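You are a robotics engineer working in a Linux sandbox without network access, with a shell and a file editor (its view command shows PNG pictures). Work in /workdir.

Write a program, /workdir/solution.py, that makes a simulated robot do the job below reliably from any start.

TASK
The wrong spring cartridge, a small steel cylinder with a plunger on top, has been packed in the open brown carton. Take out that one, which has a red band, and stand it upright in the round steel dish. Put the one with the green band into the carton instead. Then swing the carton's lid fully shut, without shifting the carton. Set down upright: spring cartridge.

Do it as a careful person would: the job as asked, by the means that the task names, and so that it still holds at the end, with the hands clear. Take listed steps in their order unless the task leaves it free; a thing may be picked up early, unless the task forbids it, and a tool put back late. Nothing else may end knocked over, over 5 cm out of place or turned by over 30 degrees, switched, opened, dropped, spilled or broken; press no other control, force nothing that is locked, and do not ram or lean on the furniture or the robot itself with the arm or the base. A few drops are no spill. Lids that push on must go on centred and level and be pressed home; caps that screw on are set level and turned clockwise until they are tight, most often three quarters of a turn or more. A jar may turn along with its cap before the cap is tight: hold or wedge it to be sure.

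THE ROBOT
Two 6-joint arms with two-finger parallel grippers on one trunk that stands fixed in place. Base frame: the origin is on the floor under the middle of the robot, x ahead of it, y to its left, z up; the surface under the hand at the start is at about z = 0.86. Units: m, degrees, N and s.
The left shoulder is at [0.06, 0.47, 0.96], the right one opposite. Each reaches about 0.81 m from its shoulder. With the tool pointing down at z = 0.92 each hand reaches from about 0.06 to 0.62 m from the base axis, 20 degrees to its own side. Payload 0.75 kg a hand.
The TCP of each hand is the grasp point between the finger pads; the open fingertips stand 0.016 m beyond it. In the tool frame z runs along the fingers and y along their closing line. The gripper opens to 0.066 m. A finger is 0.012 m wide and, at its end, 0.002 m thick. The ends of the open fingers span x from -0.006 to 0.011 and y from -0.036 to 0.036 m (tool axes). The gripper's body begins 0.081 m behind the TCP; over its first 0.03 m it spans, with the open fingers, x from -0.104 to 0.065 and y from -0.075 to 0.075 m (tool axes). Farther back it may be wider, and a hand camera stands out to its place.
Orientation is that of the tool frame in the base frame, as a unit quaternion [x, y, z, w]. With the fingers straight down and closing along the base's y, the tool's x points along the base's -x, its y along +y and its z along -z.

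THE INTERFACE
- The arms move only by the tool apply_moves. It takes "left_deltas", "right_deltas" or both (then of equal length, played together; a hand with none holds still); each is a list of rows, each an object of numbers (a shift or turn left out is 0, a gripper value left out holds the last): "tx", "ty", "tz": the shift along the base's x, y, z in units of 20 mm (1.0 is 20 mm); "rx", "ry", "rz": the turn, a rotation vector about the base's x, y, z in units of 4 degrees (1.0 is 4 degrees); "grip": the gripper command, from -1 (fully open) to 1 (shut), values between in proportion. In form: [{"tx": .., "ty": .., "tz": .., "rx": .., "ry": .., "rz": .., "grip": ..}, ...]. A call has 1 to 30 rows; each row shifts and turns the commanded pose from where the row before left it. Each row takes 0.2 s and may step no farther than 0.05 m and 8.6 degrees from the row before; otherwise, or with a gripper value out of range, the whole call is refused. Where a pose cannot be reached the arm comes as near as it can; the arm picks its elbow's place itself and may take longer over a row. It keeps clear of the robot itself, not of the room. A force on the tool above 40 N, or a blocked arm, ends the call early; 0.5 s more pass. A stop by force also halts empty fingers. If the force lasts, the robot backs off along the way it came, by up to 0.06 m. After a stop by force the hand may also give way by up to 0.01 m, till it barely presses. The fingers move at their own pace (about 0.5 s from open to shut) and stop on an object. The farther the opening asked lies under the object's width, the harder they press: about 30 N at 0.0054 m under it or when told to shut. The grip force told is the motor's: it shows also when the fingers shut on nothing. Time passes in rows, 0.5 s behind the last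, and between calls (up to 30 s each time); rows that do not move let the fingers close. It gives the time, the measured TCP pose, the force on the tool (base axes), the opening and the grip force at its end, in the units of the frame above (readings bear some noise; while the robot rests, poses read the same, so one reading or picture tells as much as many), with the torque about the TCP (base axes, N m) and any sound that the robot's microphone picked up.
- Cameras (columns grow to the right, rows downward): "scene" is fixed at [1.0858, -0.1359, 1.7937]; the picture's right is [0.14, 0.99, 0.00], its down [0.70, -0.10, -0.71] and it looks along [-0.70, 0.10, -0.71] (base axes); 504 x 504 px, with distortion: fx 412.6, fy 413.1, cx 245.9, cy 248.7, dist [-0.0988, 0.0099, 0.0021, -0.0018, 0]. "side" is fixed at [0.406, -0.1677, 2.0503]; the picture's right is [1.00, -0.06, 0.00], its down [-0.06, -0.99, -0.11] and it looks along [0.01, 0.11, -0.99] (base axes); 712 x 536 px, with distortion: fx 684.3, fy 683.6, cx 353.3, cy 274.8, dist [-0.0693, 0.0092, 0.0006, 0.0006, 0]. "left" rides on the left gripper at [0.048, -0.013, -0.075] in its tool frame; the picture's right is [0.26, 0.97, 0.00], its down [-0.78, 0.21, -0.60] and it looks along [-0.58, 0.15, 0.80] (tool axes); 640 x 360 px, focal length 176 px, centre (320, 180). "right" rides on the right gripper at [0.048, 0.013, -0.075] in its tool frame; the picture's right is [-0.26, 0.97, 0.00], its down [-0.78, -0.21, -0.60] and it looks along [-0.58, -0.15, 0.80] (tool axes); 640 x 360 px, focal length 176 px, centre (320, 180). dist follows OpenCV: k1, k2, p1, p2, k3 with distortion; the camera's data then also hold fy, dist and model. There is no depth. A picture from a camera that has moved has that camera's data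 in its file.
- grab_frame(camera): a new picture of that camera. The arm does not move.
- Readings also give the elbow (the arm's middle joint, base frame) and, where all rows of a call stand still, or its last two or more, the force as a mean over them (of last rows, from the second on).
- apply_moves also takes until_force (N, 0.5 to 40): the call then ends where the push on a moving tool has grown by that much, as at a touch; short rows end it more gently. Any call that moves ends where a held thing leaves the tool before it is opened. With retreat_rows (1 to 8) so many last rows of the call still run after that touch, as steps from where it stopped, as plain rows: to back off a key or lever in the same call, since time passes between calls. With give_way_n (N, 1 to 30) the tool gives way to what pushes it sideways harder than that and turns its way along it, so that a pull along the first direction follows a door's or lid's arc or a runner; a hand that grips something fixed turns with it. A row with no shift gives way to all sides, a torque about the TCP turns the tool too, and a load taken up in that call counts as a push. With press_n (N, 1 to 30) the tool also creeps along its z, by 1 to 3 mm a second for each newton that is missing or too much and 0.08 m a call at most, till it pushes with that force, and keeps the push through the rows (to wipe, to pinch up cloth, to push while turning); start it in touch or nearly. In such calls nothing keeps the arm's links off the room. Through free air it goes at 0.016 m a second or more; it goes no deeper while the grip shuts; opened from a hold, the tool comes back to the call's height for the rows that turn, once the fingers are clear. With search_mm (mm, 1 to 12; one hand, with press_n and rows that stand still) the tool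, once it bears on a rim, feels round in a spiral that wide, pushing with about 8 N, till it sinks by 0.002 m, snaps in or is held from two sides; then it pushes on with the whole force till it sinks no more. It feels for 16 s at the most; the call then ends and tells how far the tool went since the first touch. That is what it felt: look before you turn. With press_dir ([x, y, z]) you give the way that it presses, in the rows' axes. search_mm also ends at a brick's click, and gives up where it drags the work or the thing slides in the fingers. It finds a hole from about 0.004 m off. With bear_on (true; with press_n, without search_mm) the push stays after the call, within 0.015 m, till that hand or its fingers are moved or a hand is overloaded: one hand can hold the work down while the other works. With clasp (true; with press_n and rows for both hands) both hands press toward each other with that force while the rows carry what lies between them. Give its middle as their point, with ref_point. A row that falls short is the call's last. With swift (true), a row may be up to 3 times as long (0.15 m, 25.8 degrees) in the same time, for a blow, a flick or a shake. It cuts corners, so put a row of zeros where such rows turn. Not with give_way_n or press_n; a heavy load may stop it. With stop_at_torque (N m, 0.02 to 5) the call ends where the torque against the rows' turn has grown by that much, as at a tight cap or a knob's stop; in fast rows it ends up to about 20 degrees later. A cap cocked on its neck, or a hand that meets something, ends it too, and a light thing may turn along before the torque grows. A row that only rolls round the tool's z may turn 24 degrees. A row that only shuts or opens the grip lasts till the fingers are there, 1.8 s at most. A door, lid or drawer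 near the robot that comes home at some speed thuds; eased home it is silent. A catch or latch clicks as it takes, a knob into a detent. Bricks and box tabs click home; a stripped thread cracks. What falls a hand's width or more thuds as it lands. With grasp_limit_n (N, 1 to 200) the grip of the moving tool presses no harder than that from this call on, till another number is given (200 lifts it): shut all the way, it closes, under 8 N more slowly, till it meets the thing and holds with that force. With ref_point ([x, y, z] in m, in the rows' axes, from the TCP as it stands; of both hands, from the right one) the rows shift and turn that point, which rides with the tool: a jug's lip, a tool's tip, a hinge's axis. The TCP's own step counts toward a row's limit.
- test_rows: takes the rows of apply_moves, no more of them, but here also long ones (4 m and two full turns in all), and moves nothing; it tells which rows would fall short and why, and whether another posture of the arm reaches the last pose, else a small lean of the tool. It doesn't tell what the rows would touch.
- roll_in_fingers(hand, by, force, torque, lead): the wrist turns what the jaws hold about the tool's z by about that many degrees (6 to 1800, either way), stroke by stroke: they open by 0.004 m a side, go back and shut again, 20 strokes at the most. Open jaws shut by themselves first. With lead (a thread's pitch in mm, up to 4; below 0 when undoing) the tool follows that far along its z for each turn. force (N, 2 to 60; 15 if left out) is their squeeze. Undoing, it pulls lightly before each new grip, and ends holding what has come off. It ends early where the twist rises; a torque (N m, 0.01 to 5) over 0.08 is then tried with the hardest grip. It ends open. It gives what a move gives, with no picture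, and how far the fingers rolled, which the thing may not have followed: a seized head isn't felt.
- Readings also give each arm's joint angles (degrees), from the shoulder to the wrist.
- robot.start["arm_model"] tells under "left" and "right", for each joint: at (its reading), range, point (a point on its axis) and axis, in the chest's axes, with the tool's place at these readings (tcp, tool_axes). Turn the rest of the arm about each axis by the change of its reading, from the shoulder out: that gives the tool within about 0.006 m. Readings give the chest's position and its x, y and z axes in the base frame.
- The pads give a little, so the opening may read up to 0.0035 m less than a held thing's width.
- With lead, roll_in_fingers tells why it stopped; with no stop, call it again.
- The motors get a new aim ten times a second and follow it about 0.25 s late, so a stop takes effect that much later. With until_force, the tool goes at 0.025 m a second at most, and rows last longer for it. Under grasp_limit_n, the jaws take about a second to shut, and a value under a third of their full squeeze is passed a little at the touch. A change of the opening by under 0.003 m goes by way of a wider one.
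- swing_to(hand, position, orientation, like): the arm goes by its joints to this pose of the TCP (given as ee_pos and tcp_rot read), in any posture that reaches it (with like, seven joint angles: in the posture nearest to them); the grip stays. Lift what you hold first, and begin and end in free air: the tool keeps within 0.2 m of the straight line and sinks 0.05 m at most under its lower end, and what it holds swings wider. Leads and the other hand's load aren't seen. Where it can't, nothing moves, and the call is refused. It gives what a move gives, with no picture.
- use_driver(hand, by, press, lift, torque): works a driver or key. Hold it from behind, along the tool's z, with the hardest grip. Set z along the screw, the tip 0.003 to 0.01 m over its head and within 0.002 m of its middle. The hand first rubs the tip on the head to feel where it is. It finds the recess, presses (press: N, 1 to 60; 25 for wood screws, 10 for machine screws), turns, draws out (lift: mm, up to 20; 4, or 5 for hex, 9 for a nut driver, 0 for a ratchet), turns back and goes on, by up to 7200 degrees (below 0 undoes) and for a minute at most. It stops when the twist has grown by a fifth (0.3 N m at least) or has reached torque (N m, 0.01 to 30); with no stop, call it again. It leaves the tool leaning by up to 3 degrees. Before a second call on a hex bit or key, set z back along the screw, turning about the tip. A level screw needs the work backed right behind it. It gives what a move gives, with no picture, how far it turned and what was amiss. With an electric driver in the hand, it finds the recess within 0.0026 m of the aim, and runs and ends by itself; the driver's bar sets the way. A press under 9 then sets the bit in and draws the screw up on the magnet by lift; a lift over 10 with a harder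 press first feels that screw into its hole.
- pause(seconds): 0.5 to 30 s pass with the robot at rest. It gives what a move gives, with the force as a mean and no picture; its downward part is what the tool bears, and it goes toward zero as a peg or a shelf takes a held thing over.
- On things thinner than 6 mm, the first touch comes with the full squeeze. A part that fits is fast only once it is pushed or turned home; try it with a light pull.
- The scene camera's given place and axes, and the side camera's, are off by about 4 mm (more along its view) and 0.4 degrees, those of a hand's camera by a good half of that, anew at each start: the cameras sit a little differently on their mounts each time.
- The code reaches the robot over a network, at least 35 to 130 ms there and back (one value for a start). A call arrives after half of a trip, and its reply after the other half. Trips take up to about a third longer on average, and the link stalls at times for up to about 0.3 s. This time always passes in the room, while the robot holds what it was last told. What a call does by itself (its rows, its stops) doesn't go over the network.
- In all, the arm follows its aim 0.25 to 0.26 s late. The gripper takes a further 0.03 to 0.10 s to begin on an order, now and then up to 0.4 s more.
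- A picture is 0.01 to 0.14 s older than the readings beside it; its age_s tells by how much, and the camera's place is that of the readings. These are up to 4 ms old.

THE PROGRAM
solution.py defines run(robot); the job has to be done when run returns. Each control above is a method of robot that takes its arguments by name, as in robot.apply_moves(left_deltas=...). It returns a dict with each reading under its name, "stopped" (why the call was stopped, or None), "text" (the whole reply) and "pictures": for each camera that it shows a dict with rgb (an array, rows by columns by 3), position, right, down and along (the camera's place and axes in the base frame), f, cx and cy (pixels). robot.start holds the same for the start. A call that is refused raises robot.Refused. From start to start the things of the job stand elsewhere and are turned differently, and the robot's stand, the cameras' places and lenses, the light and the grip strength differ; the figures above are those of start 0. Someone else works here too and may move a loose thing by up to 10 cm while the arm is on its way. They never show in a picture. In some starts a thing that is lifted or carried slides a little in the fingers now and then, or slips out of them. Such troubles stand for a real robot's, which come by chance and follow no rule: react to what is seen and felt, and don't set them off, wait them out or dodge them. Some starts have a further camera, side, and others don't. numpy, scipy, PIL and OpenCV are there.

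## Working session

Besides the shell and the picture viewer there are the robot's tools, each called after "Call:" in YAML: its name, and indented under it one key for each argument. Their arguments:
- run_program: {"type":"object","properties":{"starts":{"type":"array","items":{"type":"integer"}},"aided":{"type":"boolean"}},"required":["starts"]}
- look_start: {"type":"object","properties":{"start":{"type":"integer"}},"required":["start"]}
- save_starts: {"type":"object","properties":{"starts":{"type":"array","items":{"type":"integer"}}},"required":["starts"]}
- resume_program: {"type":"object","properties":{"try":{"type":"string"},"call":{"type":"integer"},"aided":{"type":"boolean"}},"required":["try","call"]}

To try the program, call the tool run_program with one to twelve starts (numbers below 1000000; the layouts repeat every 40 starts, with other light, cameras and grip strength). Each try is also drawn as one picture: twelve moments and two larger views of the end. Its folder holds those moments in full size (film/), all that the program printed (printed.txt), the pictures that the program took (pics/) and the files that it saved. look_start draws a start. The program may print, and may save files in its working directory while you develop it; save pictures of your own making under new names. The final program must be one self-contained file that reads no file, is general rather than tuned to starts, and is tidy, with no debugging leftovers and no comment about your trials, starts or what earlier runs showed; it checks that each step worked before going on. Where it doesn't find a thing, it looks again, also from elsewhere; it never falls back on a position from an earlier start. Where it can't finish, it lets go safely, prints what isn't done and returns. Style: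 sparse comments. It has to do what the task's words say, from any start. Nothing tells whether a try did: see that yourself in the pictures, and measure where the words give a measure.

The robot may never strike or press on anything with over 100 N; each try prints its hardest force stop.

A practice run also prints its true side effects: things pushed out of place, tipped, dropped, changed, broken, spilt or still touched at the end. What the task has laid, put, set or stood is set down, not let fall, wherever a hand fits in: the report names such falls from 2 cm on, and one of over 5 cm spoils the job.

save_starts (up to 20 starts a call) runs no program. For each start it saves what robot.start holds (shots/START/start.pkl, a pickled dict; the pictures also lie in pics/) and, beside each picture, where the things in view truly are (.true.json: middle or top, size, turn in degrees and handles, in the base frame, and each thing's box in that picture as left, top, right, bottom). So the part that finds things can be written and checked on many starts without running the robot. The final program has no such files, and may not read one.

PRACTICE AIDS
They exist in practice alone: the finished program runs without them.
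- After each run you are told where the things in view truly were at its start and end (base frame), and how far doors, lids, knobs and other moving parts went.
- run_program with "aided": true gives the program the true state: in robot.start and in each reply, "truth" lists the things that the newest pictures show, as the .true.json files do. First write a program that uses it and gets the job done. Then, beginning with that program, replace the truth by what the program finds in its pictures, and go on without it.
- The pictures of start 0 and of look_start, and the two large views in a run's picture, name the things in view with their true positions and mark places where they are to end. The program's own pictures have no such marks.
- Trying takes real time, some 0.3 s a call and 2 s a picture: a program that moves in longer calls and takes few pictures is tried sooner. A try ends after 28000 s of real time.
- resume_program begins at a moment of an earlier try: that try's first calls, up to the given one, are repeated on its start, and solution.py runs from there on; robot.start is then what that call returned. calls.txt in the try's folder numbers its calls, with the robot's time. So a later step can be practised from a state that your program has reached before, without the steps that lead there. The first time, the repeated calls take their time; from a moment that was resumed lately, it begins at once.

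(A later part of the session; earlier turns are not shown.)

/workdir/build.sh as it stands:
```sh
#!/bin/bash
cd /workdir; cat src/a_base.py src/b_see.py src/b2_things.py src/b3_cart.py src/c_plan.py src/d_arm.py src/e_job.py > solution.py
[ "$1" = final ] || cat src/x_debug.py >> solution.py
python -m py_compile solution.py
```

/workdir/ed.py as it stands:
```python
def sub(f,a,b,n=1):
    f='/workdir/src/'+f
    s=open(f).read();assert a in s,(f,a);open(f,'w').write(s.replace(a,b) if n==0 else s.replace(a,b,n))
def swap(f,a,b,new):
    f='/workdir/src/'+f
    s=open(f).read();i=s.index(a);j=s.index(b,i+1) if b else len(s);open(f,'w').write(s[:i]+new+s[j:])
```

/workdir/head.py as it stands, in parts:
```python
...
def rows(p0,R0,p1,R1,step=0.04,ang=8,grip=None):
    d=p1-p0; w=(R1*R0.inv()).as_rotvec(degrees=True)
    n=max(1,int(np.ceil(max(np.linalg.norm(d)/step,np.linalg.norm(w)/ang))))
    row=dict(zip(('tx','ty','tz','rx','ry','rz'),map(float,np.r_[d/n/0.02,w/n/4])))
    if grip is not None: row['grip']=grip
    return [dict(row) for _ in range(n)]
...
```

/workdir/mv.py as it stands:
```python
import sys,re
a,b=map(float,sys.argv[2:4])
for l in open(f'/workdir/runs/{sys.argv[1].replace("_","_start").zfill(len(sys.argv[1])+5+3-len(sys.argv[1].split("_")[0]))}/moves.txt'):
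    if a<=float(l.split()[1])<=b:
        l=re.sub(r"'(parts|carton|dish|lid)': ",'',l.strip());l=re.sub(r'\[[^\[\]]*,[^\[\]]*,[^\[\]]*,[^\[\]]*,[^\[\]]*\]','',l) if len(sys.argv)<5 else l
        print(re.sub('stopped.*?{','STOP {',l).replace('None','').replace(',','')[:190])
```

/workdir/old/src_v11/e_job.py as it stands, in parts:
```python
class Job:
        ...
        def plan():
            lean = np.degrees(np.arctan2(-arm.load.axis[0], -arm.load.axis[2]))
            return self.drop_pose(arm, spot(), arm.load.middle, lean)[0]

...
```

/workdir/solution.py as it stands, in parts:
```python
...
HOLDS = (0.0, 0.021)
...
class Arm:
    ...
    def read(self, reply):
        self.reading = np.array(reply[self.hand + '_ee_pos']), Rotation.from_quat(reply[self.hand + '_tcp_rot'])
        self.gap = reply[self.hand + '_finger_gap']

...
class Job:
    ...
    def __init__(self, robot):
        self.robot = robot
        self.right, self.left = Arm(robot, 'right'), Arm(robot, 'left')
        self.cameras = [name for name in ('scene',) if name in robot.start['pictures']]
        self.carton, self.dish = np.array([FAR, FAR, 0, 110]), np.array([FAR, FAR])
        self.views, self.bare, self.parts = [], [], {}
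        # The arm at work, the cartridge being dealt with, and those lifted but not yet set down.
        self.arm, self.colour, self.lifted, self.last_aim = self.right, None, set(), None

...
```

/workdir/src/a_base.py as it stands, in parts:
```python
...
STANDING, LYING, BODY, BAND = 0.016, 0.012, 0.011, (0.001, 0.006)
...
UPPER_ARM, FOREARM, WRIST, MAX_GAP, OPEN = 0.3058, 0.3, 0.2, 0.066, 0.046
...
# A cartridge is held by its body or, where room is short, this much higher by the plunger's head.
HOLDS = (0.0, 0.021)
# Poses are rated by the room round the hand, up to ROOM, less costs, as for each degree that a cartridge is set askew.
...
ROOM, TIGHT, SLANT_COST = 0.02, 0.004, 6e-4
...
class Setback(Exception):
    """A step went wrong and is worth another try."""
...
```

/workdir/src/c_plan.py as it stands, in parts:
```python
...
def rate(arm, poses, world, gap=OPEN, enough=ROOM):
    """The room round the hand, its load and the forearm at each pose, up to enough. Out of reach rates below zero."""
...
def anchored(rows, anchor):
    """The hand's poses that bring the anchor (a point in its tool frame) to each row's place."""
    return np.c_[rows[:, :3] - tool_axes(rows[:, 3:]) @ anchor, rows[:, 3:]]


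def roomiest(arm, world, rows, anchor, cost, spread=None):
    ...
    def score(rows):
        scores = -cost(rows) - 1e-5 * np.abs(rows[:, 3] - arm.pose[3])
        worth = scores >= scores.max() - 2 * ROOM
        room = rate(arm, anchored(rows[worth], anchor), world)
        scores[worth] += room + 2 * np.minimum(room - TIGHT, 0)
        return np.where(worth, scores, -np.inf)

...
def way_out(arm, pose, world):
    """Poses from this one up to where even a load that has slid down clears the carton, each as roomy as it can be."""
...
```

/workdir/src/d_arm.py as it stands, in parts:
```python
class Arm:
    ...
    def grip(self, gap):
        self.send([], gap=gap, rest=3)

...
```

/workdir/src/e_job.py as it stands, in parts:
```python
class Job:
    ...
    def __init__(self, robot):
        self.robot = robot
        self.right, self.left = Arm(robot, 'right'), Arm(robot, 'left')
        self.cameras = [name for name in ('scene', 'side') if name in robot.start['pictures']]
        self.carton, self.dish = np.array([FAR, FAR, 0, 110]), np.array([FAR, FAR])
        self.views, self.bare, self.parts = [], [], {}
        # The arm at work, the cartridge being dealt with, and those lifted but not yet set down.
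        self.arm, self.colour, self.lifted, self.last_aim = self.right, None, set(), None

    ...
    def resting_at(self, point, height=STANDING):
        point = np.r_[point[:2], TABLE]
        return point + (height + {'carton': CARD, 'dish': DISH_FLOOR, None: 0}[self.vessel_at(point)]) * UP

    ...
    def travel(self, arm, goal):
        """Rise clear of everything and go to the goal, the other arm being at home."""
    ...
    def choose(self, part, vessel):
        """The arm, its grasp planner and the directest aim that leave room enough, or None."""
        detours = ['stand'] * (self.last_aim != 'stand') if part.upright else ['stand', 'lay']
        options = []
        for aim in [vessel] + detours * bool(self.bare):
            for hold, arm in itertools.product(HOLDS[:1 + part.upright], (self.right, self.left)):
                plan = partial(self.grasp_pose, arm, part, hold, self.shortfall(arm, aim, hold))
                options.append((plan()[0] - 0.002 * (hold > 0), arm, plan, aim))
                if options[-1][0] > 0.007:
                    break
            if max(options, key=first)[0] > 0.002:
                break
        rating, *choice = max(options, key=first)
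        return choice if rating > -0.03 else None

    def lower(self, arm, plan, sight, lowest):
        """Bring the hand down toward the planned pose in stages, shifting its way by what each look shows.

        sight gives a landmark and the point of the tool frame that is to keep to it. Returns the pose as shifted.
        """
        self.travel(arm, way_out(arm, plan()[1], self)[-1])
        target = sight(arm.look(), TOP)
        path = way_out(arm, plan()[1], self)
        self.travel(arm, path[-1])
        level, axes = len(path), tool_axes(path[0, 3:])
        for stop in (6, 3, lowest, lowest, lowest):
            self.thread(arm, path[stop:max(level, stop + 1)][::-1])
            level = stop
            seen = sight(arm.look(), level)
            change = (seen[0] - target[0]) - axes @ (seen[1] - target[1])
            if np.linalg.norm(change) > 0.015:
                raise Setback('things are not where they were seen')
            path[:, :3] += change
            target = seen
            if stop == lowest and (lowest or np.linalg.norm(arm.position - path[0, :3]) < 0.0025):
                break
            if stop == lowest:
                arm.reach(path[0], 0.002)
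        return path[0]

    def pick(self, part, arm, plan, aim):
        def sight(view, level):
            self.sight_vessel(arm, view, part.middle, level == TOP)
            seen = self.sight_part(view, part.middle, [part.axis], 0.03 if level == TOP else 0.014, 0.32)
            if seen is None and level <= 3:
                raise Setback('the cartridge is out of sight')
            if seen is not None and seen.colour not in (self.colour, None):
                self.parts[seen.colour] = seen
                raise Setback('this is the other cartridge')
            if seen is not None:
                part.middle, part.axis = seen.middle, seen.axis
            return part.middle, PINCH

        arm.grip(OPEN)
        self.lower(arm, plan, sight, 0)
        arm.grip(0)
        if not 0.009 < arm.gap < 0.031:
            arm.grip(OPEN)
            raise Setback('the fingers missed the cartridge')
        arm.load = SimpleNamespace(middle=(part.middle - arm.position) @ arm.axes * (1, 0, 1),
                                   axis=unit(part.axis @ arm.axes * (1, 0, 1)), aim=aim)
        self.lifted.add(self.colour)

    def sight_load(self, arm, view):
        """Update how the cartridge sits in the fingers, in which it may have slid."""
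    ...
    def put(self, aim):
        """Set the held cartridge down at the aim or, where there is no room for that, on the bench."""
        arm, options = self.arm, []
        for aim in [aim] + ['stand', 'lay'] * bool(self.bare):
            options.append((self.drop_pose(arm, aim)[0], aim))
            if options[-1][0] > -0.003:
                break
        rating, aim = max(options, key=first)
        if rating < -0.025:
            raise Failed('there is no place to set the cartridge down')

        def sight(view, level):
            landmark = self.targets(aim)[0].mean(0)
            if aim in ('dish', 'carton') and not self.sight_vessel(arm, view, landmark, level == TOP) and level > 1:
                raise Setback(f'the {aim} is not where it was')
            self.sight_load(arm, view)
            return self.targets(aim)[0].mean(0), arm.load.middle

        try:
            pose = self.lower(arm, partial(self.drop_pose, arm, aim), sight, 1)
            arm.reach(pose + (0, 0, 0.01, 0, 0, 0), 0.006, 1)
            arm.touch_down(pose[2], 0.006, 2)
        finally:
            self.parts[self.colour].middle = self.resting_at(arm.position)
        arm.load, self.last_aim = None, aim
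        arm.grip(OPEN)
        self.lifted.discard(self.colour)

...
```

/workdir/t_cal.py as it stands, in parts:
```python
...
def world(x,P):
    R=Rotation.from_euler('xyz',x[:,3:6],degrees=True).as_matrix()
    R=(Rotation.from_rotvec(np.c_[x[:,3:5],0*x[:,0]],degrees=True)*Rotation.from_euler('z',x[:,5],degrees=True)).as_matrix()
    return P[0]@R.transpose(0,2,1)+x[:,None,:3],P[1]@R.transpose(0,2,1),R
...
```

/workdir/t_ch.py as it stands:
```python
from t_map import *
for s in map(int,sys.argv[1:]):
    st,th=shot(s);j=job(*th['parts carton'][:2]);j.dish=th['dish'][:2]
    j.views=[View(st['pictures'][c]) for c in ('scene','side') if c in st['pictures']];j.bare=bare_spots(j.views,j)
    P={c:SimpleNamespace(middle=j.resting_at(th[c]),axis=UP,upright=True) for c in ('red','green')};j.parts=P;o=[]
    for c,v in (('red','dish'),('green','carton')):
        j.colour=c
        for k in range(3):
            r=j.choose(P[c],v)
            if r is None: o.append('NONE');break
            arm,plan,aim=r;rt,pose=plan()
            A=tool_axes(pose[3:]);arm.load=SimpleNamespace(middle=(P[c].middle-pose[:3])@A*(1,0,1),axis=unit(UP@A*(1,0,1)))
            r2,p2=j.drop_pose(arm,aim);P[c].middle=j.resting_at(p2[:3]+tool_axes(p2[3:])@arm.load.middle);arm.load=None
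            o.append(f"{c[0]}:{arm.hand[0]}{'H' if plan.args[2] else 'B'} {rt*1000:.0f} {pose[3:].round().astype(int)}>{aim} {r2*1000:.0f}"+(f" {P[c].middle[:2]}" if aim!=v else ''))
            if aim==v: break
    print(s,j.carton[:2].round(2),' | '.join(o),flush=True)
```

```bash
cd /workdir && python mv.py 16_10 286 294 a | cut -c1-250; python mv.py 16_10 216 223 a | cut -c1-250; python mv.py 18_2 49 57 a | cut -c1-250;  python br.py 18_26 149 200 | cut -c1-200; python mv.py 18_26 183 192 a | cut -c1-250
```

```text
159 286.2 right 3 [ 440 -103  960] 0.0125 33.0 [0.2 -0.4 -9.0] [41.4 39.7 0.0 49.4 6.8 93.7 -131.3]  {[([442 -99 923] 3) ([474 -287 873] 0)] [504 -416] [500 -101 0.0] 110.4}
160 288.1 right 7 [ 432 -100 1034] 0.0125 32.5 [5.9 6.8 -2.7] [40.3 39.7 0.0 35.5 12.5 105.7 -129.6]  {[([431 -91 994] 7) ([474 -287 873] 0)] [504 -416] [500 -101 0.0] 110.4}
161 289.3 right 3 [ 432 -103 1052] 0.0125 32.9 [23.6 20.6 9.5] [40.0 34.3 0.0 41.7 12.5 100.5 -129.9]  {[([434 -93 1013] 10) ([474 -287 873] 0)] [504 -416] [500 -101 0.0] 110.4}
162 291.1 right 13 [ 454 -205 1048] 0.0 25.9 [-17.8 -8.5 -8.9] [29.6 27.4 0.0 53.8 10.7 102.6 -134.7] STOP {[([451 -122 875] 95) ([474 -287 873] 0)] [504 -416] [500 -101 0.0] 111.2}
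117 218.2 right 3 [ 419 -107  915] 0.0129 33.4 [9.7 8.1 -0.7] [41.0 42.1 0.0 54.5 11.1 93.4 48.9]  {[([411 -103 877] 1) ([474 -287 873] 0)] [504 -416] [500 -101 0.0] 110.4}
118 219.9 right 3 [ 428 -109  924] 0.0129 33.1 [-0.4 0.9 -8.3] [39.6 41.9 0.0 53.3 12.5 93.4 47.9]  {[([421 -103 886] 3) ([474 -287 873] 0)] [504 -416] [500 -101 0.0] 110.4}
119 221.0 right 3 [ 435 -107  955] 0.0 24.3 [-11.8 -9.1 -7.9] [39.3 42.0 0.0 47.1 12.6 98.0 48.3]  {[([427 -105 879] 13) ([474 -287 873] 0)] [504 -416] [500 -101 0.0] 110.4}
120 222.0 right 3 [ 435 -107  958] 0.0 24.2 [9.7 7.8 4.6] [39.3 42.0 0.0 46.5 12.7 98.4 48.5] STOP {[([429 -100 876] 0) ([474 -287 873] 0)] [504 -416] [500 -101 0.0] 110.4}
33 49.2 right 3 [447 -41 918] 0.0133 21.5 [0.4 0.5 4.9] [51.6 37.0 0.0 63.9 -11.8 63.7 122.0]  {[([451 -49 877] 3) ([419 -188 873] 0)] [430 -332] [450 -50 0.0] 110.1}
34 50.8 right 3 [444 -42 924] 0.0133 21.2 [-11.3 -13.7 -5.9] [51.6 36.9 0.0 62.7 -11.2 66.0 121.4]  {[([448 -51 882] 4) ([419 -188 873] 0)] [430 -332] [450 -50 0.0] 110.1}
35 51.7 right 2 [446 -41 933] 0.0133 21.1 [-9.9 -11.6 -6.5] [51.6 36.9 0.0 61.0 -11.2 67.3 121.4]  {[([450 -49 891] 4) ([419 -188 873] 0)] [430 -332] [450 -50 0.0] 110.1}
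36 52.8 right 3 [447 -41 938] 0.0133 21.0 [-4.0 -4.0 -5.6] [51.5 36.9 0.0 60.0 -11.2 68.3 121.1]  {[([450 -49 896] 4) ([419 -188 873] 0)] [430 -332] [450 -50 0.0] 110.1}
37 53.8 right 2 [446 -42 939] 0.0133 21.4 [2.0 3.6 -7.4] [51.5 36.8 0.0 59.9 -10.9 68.7 121.0]  {[([449 -49 898] 4) ([419 -188 873] 0)] [430 -332] [450 -50 0.0] 110.1}
38 54.7 right 2 [446 -42 946] 0.0133 20.7 [8.1 10.1 -2.9] [51.5 36.4 0.0 59.4 -10.9 69.3 120.9]  {[([450 -49 904] 4) ([419 -188 873] 0)] [430 -332] [450 -50 0.0] 110.1}
39 55.9 right 3 [448 -40 964] 0.0 15.3 [-1.4 -2.9 -8.2] [51.5 35.8 0.0 57.2 -11.0 71.0 120.3]  {[([446 -14 877] 100) ([419 -188 873] 0)] [430 -332] [450 -50 0.0] 110.1}
40 56.9 right 6 [448 -40 968] 0.0 14.4 [7.6 11.5 5.5] [51.6 36.1 0.0 55.9 -11.1 72.6 120.1] STOP {[([451 -18 875] 95) ([419 -188 873] 0)] [430 -332] [450 -50 0.0] 110.1}
 149.3 #21 call 93 right {[([507, -372, 887], 0), ([390, -331, 873], 0)], [506, -372], [500, -100, 0.0], 110.1}
 149.3    at [ 317 -366 1022] want [ 317 -367 1024][22 32  0] dz -7 E [ 5.5  1.  -5.1] gap 0.0462
 149.3    spots [[392, -340]]
 149.3    cart [ 393 -335  873] moved [-3  0 -3] axis [-2.  0. 57.] fit 0.68 red -0.22
 149.3 found green [ 391 -336  876] [ 0.  0. 10.] 0.68
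 149.3    grasp right 0.0 8 [ 393 -331  888][ 16   0 -21]
 149.3    grasp right 0.0 8 [ 393 -331  888][ 16   0 -21]
 149.3 choose ('r', 'body', 'carton', np.int64(8))
 149.3 BEGIN pick
 152.2 grip 0.046 0.0462 [ 317 -366 1022]
 152.2    grasp right 0.0 8 [ 393 -331  888][ 16   0 -21]
 152.2    way [ 393 -331  888][ 16   0 -21] [ 393 -331 1023][ 16   0 -21] [20 20 20 20 20 20 20 20 20 20]
 152.2    route right [ 393 -331 1023][ 16   0 -21] 7 20
 154.9 #22 call 96 right {[([507, -372, 887], 0), ([390, -331, 873], 0)], [506, -372], [500, -100, 0.0], 110.1}
 154.9    at [ 390 -332 1020] want [ 393 -331 1023][ 16   0 -21] dz -7 E [ 5.5  1.  -5.1] gap 0.0462
 154.9    cart [ 396 -328  880] moved [4 8 4] axis [ 1.  1. 57.] fit 0.49 red -0.1
 154.9    grasp right 0.0 11 [ 398 -322  889][ 10   0 -23]
 154.9    way [ 398 -322  889][ 10   0 -23] [ 398 -322 1024][ 10   0 -23] [20 20 20 20 20 20 20 20 20 20]
 154.9    route right [ 398 -322 1024][ 10   0 -23] 2 20
 158.5 #23 call 99 right {[([507, -372, 887], 0), ([390, -331, 873], 0)], [506, -372], [500, -100, 0.0], 110.1}
 158.5    at [ 398 -322  981] want [ 398 -322  979][ 10   0 -23] dz -7 E [ 5.5  1.  -5.1] gap 0.0462
 158.5    cart [ 397 -328  875] moved [ 0  0 -2] axis [ 0. -1. 57.] fit 0.55 red -0.12
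 161.2 #24 call 102 right {[([507, -372, 887], 0), ([335, -316, 873], 0)], [506, -372], [500, -100, 0.0], 110.1}
 161.2    at [ 398 -322  933] want [ 398 -322  933][ 10   0 -23] dz -7 E [ 5.5  1.  -5.1] gap 0.0462
 161.2    cart [ 404 -319  880] moved [7 8 4] axis [-3.  5. 57.] fit 0.05 red 0.0
 161.2 SAY Trying again: the cartridge is out of sight.
 161.2 BEGIN survey
 161.2    way [ 398 -322  933][ 10   0 -23] [ 398 -322 1023][ 10   0 -23] [20 20 20 20 20 20 20]
 164.8    route right [ 300 -470 1158][0 0 0] 9 20
 167.4 #25 call 106 scene {[([507, -372, 887], 0), ([335, -316, 873], 0)], [506, -372], [500, -100, 0.0], 110.1}
 167.4 carton [ 494 -109] [  0.1 110. ] 0.86
 167.4 dish [ 503 -381] 0.86
 167.4    route right [ 318 -361 1023][23 32  0] 7 20
 170.9 #26 call 108 right {[([507, -372, 887], 0), ([335, -316, 873], 0)], [506, -372], [500, -100, 0.0], 110.1}
 170.9    at [ 319 -361 1021] want [ 318 -361 1023][23 32  0] dz -7 E [ 5.5  1.  -5.1] gap 0.0462
 170.9    spots [[335, -323], [536, -449]]
 170.9    cart [ 402 -333  880] moved [ 5 -6  4] axis [ 48.  30. -10.] fit 0.08 red 0.0
 170.9    cart [ 340 -319  871] moved [ 5  5 -5] axis [-2.  1. 57.] fit 0.69 red -0.22
 170.9 found green [ 338 -320  875] [ 0.  0. 10.] 0.69
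 170.9    grasp right 0.0 7 [ 339 -315  887][ 18   0 -19]
 170.9    grasp left 0.0 -616 [ 331 -300  875][-223  -79   27]
 170.9    grasp right 0.021 18 [ 342 -325  908][12 -4 26]
 170.9    grasp right 0.021 18 [ 342 -325  908][12 -4 26]
 170.9 choose ('r', 'head', 'carton', np.int64(18))
 170.9 BEGIN pick
 175.3 grip 0.046 0.0462 [ 319 -361 1020]
 175.3    grasp right 0.021 18 [ 342 -325  908][12 -4 26]
 175.3    way [ 342 -325  908][12 -4 26] [ 342 -325 1028][12 -4 26] [20 20 20 20 20 20 20 20 20]
 175.3    route right [ 342 -325 1028][12 -4 26] 8 20
 178.2 #27 call 111 right {[([507, -372, 887], 0), ([335, -316, 873], 0)], [506, -372], [500, -100, 0.0], 110.1}
 178.2    at [ 341 -326 1025] want [ 342 -325 1028][12 -4 26] dz -7 E [ 5.5  1.  -5.1] gap 0.0462
 178.2    cart [ 336 -317  869] moved [-2  3 -6] axis [ 1. -0. 57.] fit 0.53 red -0.01
 178.2    grasp right 0.021 18 [ 341 -320  908][37 -4 26]
 178.2    way [ 341 -320  908][37 -4 26] [ 341 -320 1028][37 -4 26] [20 20 20 20 20 20 20 20 20]
 178.2    route right [ 341 -320 1028][37 -4 26] 5 20
 182.3 #28 call 114 right {[([507, -372, 887], 0), ([335, -316, 873], 0)], [506, -372], [500, -100, 0.0], 110.1}
 182.3    at [ 342 -321 1000] want [ 341 -320  998][37 -4 26] dz -7 E [ 5.5  1.  -5.1] gap 0.0462
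 182.3    cart [ 336 -316  866] moved [ 1  2 -9] axis [-2. -1. 57.] fit 0.55 red -0.01
 184.1 #29 call 116 right {[([507, -372, 887], 0), ([335, -316, 873], 0)], [506, -372], [500, -100, 0.0], 110.1}
 184.1    at [ 342 -321  953] want [ 342 -320  952][37 -4 26] dz -7 E [ 5.5  1.  -5.1] gap 0.0462
 184.1    cart [ 335 -317  864] moved [ -1   1 -10] axis [ 1. -1. 57.] fit 0.52 red -0.04
 185.8 #30 call 118 right {[([507, -372, 887], 0), ([335, -316, 873], 0)], [506, -372], [500, -100, 0.0], 110.1}
 185.8    at [ 341 -323  907] want [ 340 -322  904][37 -4 26] dz -7 E [ 5.5  1.  -5.1] gap 0.0462
 185.8    cart [ 333 -319  866] moved [-1  1 -6] axis [-1. -4. 57.] fit 0.63 red -0.11
 187.1 #31 call 120 right {[([507, -372, 887], 0), ([335, -316, 873], 0)], [506, -372], [500, -100, 0.0], 110.1}
 187.1    at [ 339 -323  902] want [ 339 -323  902][37 -4 26] dz -7 E [ 5.5  1.  -5.1] gap 0.0462
 187.1    cart [ 333 -319  866] moved [ 0  1 -3] axis [-0. -4. 57.] fit 0.66 red -0.15
 188.9    !! None ['heard: click']
 188.9 grip 0 0.0 [ 338 -322  901]
 190.3 grip 0.046 0.0459 [ 338 -322  901]
 190.3 SAY Trying again: the fingers missed the cartridge.
 190.3 BEGIN survey
 190.3    way [ 339 -323  901][37 -4 26] [ 339 -323 1036][37 -4 26] [20 20 20 20 20 20 20 20 20 20]
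 193.9    route right [ 300 -470 1158][0 0 0] 8 20
 196.3 #32 call 126 scene {[([507, -372, 887], 0), ([305, -303, 872], 95)], [506, -372], [500, -100, 0.0], 110.1}
 196.3 carton [ 494 -109] [  0.1 110. ] 0.86
 196.3 dish [ 503 -381] 0.86
 196.3    route right [ 257 -362 1016][29 32  0] 8 20

115 184.1 right 4 [ 342 -321  960] 0.0462 0.1 [2.2 -0.1 7.5] [17.4 4.2 0.0 107.2 17.0 83.1 -27.1]  {[([507 -372 887] 0) ([335 -316 873] 0)] [506 -372] [500 -100 0.0] 110.1}
117 185.8 right 4 [ 341 -323  914] 0.0462 0.0 [3.2 1.0 5.5] [17.3 7.7 0.0 112.3 17.3 74.9 -29.9]  {[([507 -372 887] 0) ([335 -316 873] 0)] [506 -372] [500 -100 0.0] 110.1}
119 187.1 right 2 [ 339 -323  909] 0.0462 0.0 [3.8 0.2 6.6] [17.3 7.8 0.0 113.2 17.4 73.9 -30.0]  {[([507 -372 887] 0) ([335 -316 873] 0)] [506 -372] [500 -100 0.0] 110.1}
121 188.9 right 3 [ 338 -322  908] 0.0 21.7 [-0.5 -0.9 4.3] [17.4 7.9 0.0 113.3 17.5 73.9 -30.0]  {[([507 -372 887] 0) ([305 -303 872] 95)] [506 -372] [500 -100 0.0] 110.1}
122 190.3 right 3 [ 338 -322  908] 0.0459 0.1 [-4.5 -2.0 1.4] [17.4 8.1 0.0 113.3 17.5 73.9 -29.9]  {[([507 -372 887] 0) ([305 -303 872] 95)] [506 -372] [500 -100 0.0] 110.1}
```

```bash
cd /workdir && python - <<'E'
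from ed import *
sub('a_base.py','HOLDS = (0.0, 0.021)','HOLDS = (0.0, 0.017)')
sub('e_job.py','''            change = (seen[0] - target[0]) - axes @ (seen[1] - target[1])
            if np.linalg.norm(change) > 0.015:
                raise Setback('things are not where they were seen')
            path[:, :3] += change
            target = seen
''','''            change = (seen[0] - target[0]) - axes @ (seen[1] - target[1])
            path[:, :3] += change
            if np.linalg.norm(change) > 0.015 + max(rate(arm, path[:level + 1], self).min(), 0):
                raise Setback('things are not where they were seen')
            target = seen
''')
sub('e_job.py','''        path = way_out(arm, plan()[1], self)
        self.travel(arm, path[-1])
''','''        path = way_out(arm, plan()[1], self)
        self.shunned.append(path[0].copy())
        self.travel(arm, path[-1])
''')
sub('e_job.py','''            if seen is not None:
                part.middle, part.axis = seen.middle, seen.axis
''','''            if seen is not None:
                # Where it seems to float or to be sunk, the hand is lower or higher than was thought.
                part.middle, part.axis = self.resting_at(seen.middle, STANDING if seen.upright else LYING), seen.axis
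                arm.shift = arm.shift + part.middle - seen.middle
''')
sub('e_job.py','''        self.lifted.add(self.colour)
''','''        self.lifted.add(self.colour)
        self.shunned.pop()
''')
sub('e_job.py','''        arm.load, self.last_aim = None, aim
        arm.grip(OPEN)
''','''        arm.load, self.last_aim, self.shunned = None, aim, []
        arm.grip(OPEN)
''')
sub('e_job.py','''        self.views, self.bare, self.parts = [], [], {}
''','''        # Among the shunned poses are those of grasps and placings that went wrong.
        self.views, self.bare, self.parts, self.shunned = [], [], {}, []
''')
sub('e_job.py',"options.append((plan()[0] - 0.002 * (hold > 0), arm, plan, aim))","options.append((plan()[0] - 0.003 * (hold > 0) - 0.02 * (aim == self.last_aim in detours), arm, plan, aim))")
sub('c_plan.py','''        room = rate(arm, anchored(rows[worth], anchor), world)
        scores[worth] += room + 2 * np.minimum(room - TIGHT, 0)
''','''        poses = anchored(rows[worth], anchor)
        room = rate(arm, poses, world)
        shunned = sum((np.abs(poses - pose) < (0.03, 0.03, 0.01, 15, 10, 10)).all(1) for pose in world.shunned)
        scores[worth] += room + 2 * np.minimum(room - TIGHT, 0) - 0.003 * shunned
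''')
E
grep -n "last_aim" src/e_job.py
```

```text
12:        self.arm, self.colour, self.lifted, self.last_aim = self.right, None, set(), None
245:        detours = ['stand'] * (self.last_aim != 'stand') if part.upright else ['stand', 'lay']
250:                options.append((plan()[0] - 0.003 * (hold > 0) - 0.02 * (aim == self.last_aim in detours), arm, plan, aim))
347:        arm.load, self.last_aim, self.shunned = None, aim, []
```

```bash
cd /workdir && python - <<'E'
from ed import *
sub('e_job.py',"detours = ['stand'] * (self.last_aim != 'stand') if part.upright else ['stand', 'lay']","detours = ['stand'] if part.upright else ['stand', 'lay']")
sub('e_job.py','''* bool(self.bare):
            for hold, arm in''','''* bool(self.bare):
            repeated = aim == self.last_aim == detours[-1]
            for hold, arm in''')
sub('e_job.py',"0.02 * (aim == self.last_aim in detours)","0.035 * repeated")
E
./build.sh && python - <<'E'
s=open('solution.py').read()
a="HOLDS[:1 + part.upright]";assert a in s
s=s.replace(a,"(HOLDS[::-1] if part.upright else HOLDS[:1])")
a="for name in ('scene', 'side') if";assert a in s
s=s.replace(a,"for name in ('scene',) if")
open('solution.py','w').write(s)
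E
python -m py_compile solution.py; OMP_NUM_THREADS=1 python t_ch.py 0 1 5 9 19 4
```

```text
0 [ 0.5 -0.1] r:rB 15 [-51   0   0]>dish 20 | g:rB 16 [-4  0  0]>carton 16
1 [0.45 0.05] r:rB 4 [ 62  19 -10]>dish 20 | g:rB 15 [-5  0  0]>stand 15 [ 0.31 -0.14] | g:rB 15 [3 0 0]>stand 15 [ 0.31 -0.14] | g:rB 15 [3 0 0]>stand 15 [ 0.31 -0.14]
5 [0.55 0.05] r:lB -4 [ 0 32  0]>stand 14 [ 0.39 -0.11] | r:rB 20 [-3  8  0]>dish 20 | g:rB 15 [-2  0  0]>stand 15 [ 0.39 -0.11] | g:rB 15 [7 0 0]>stand 15 [ 0.39 -0.11] | g:rB 15 [7 0 0]>stand 15 [ 0.39 -0.11]
9 [0.5 0. ] r:rB 7 [ 60  17 -10]>dish 20 | g:rH 9 [ 1 24  0]>carton 14
19 [0.5 0. ] r:rB 7 [ 60  17 -10]>dish 20 | g:rH 9 [ 1 24  0]>carton 14
4 [0.45 0.  ] r:rB 12 [-57   5  12]>dish 20 | g:rB 11 [-4 20  0]>carton 13
```

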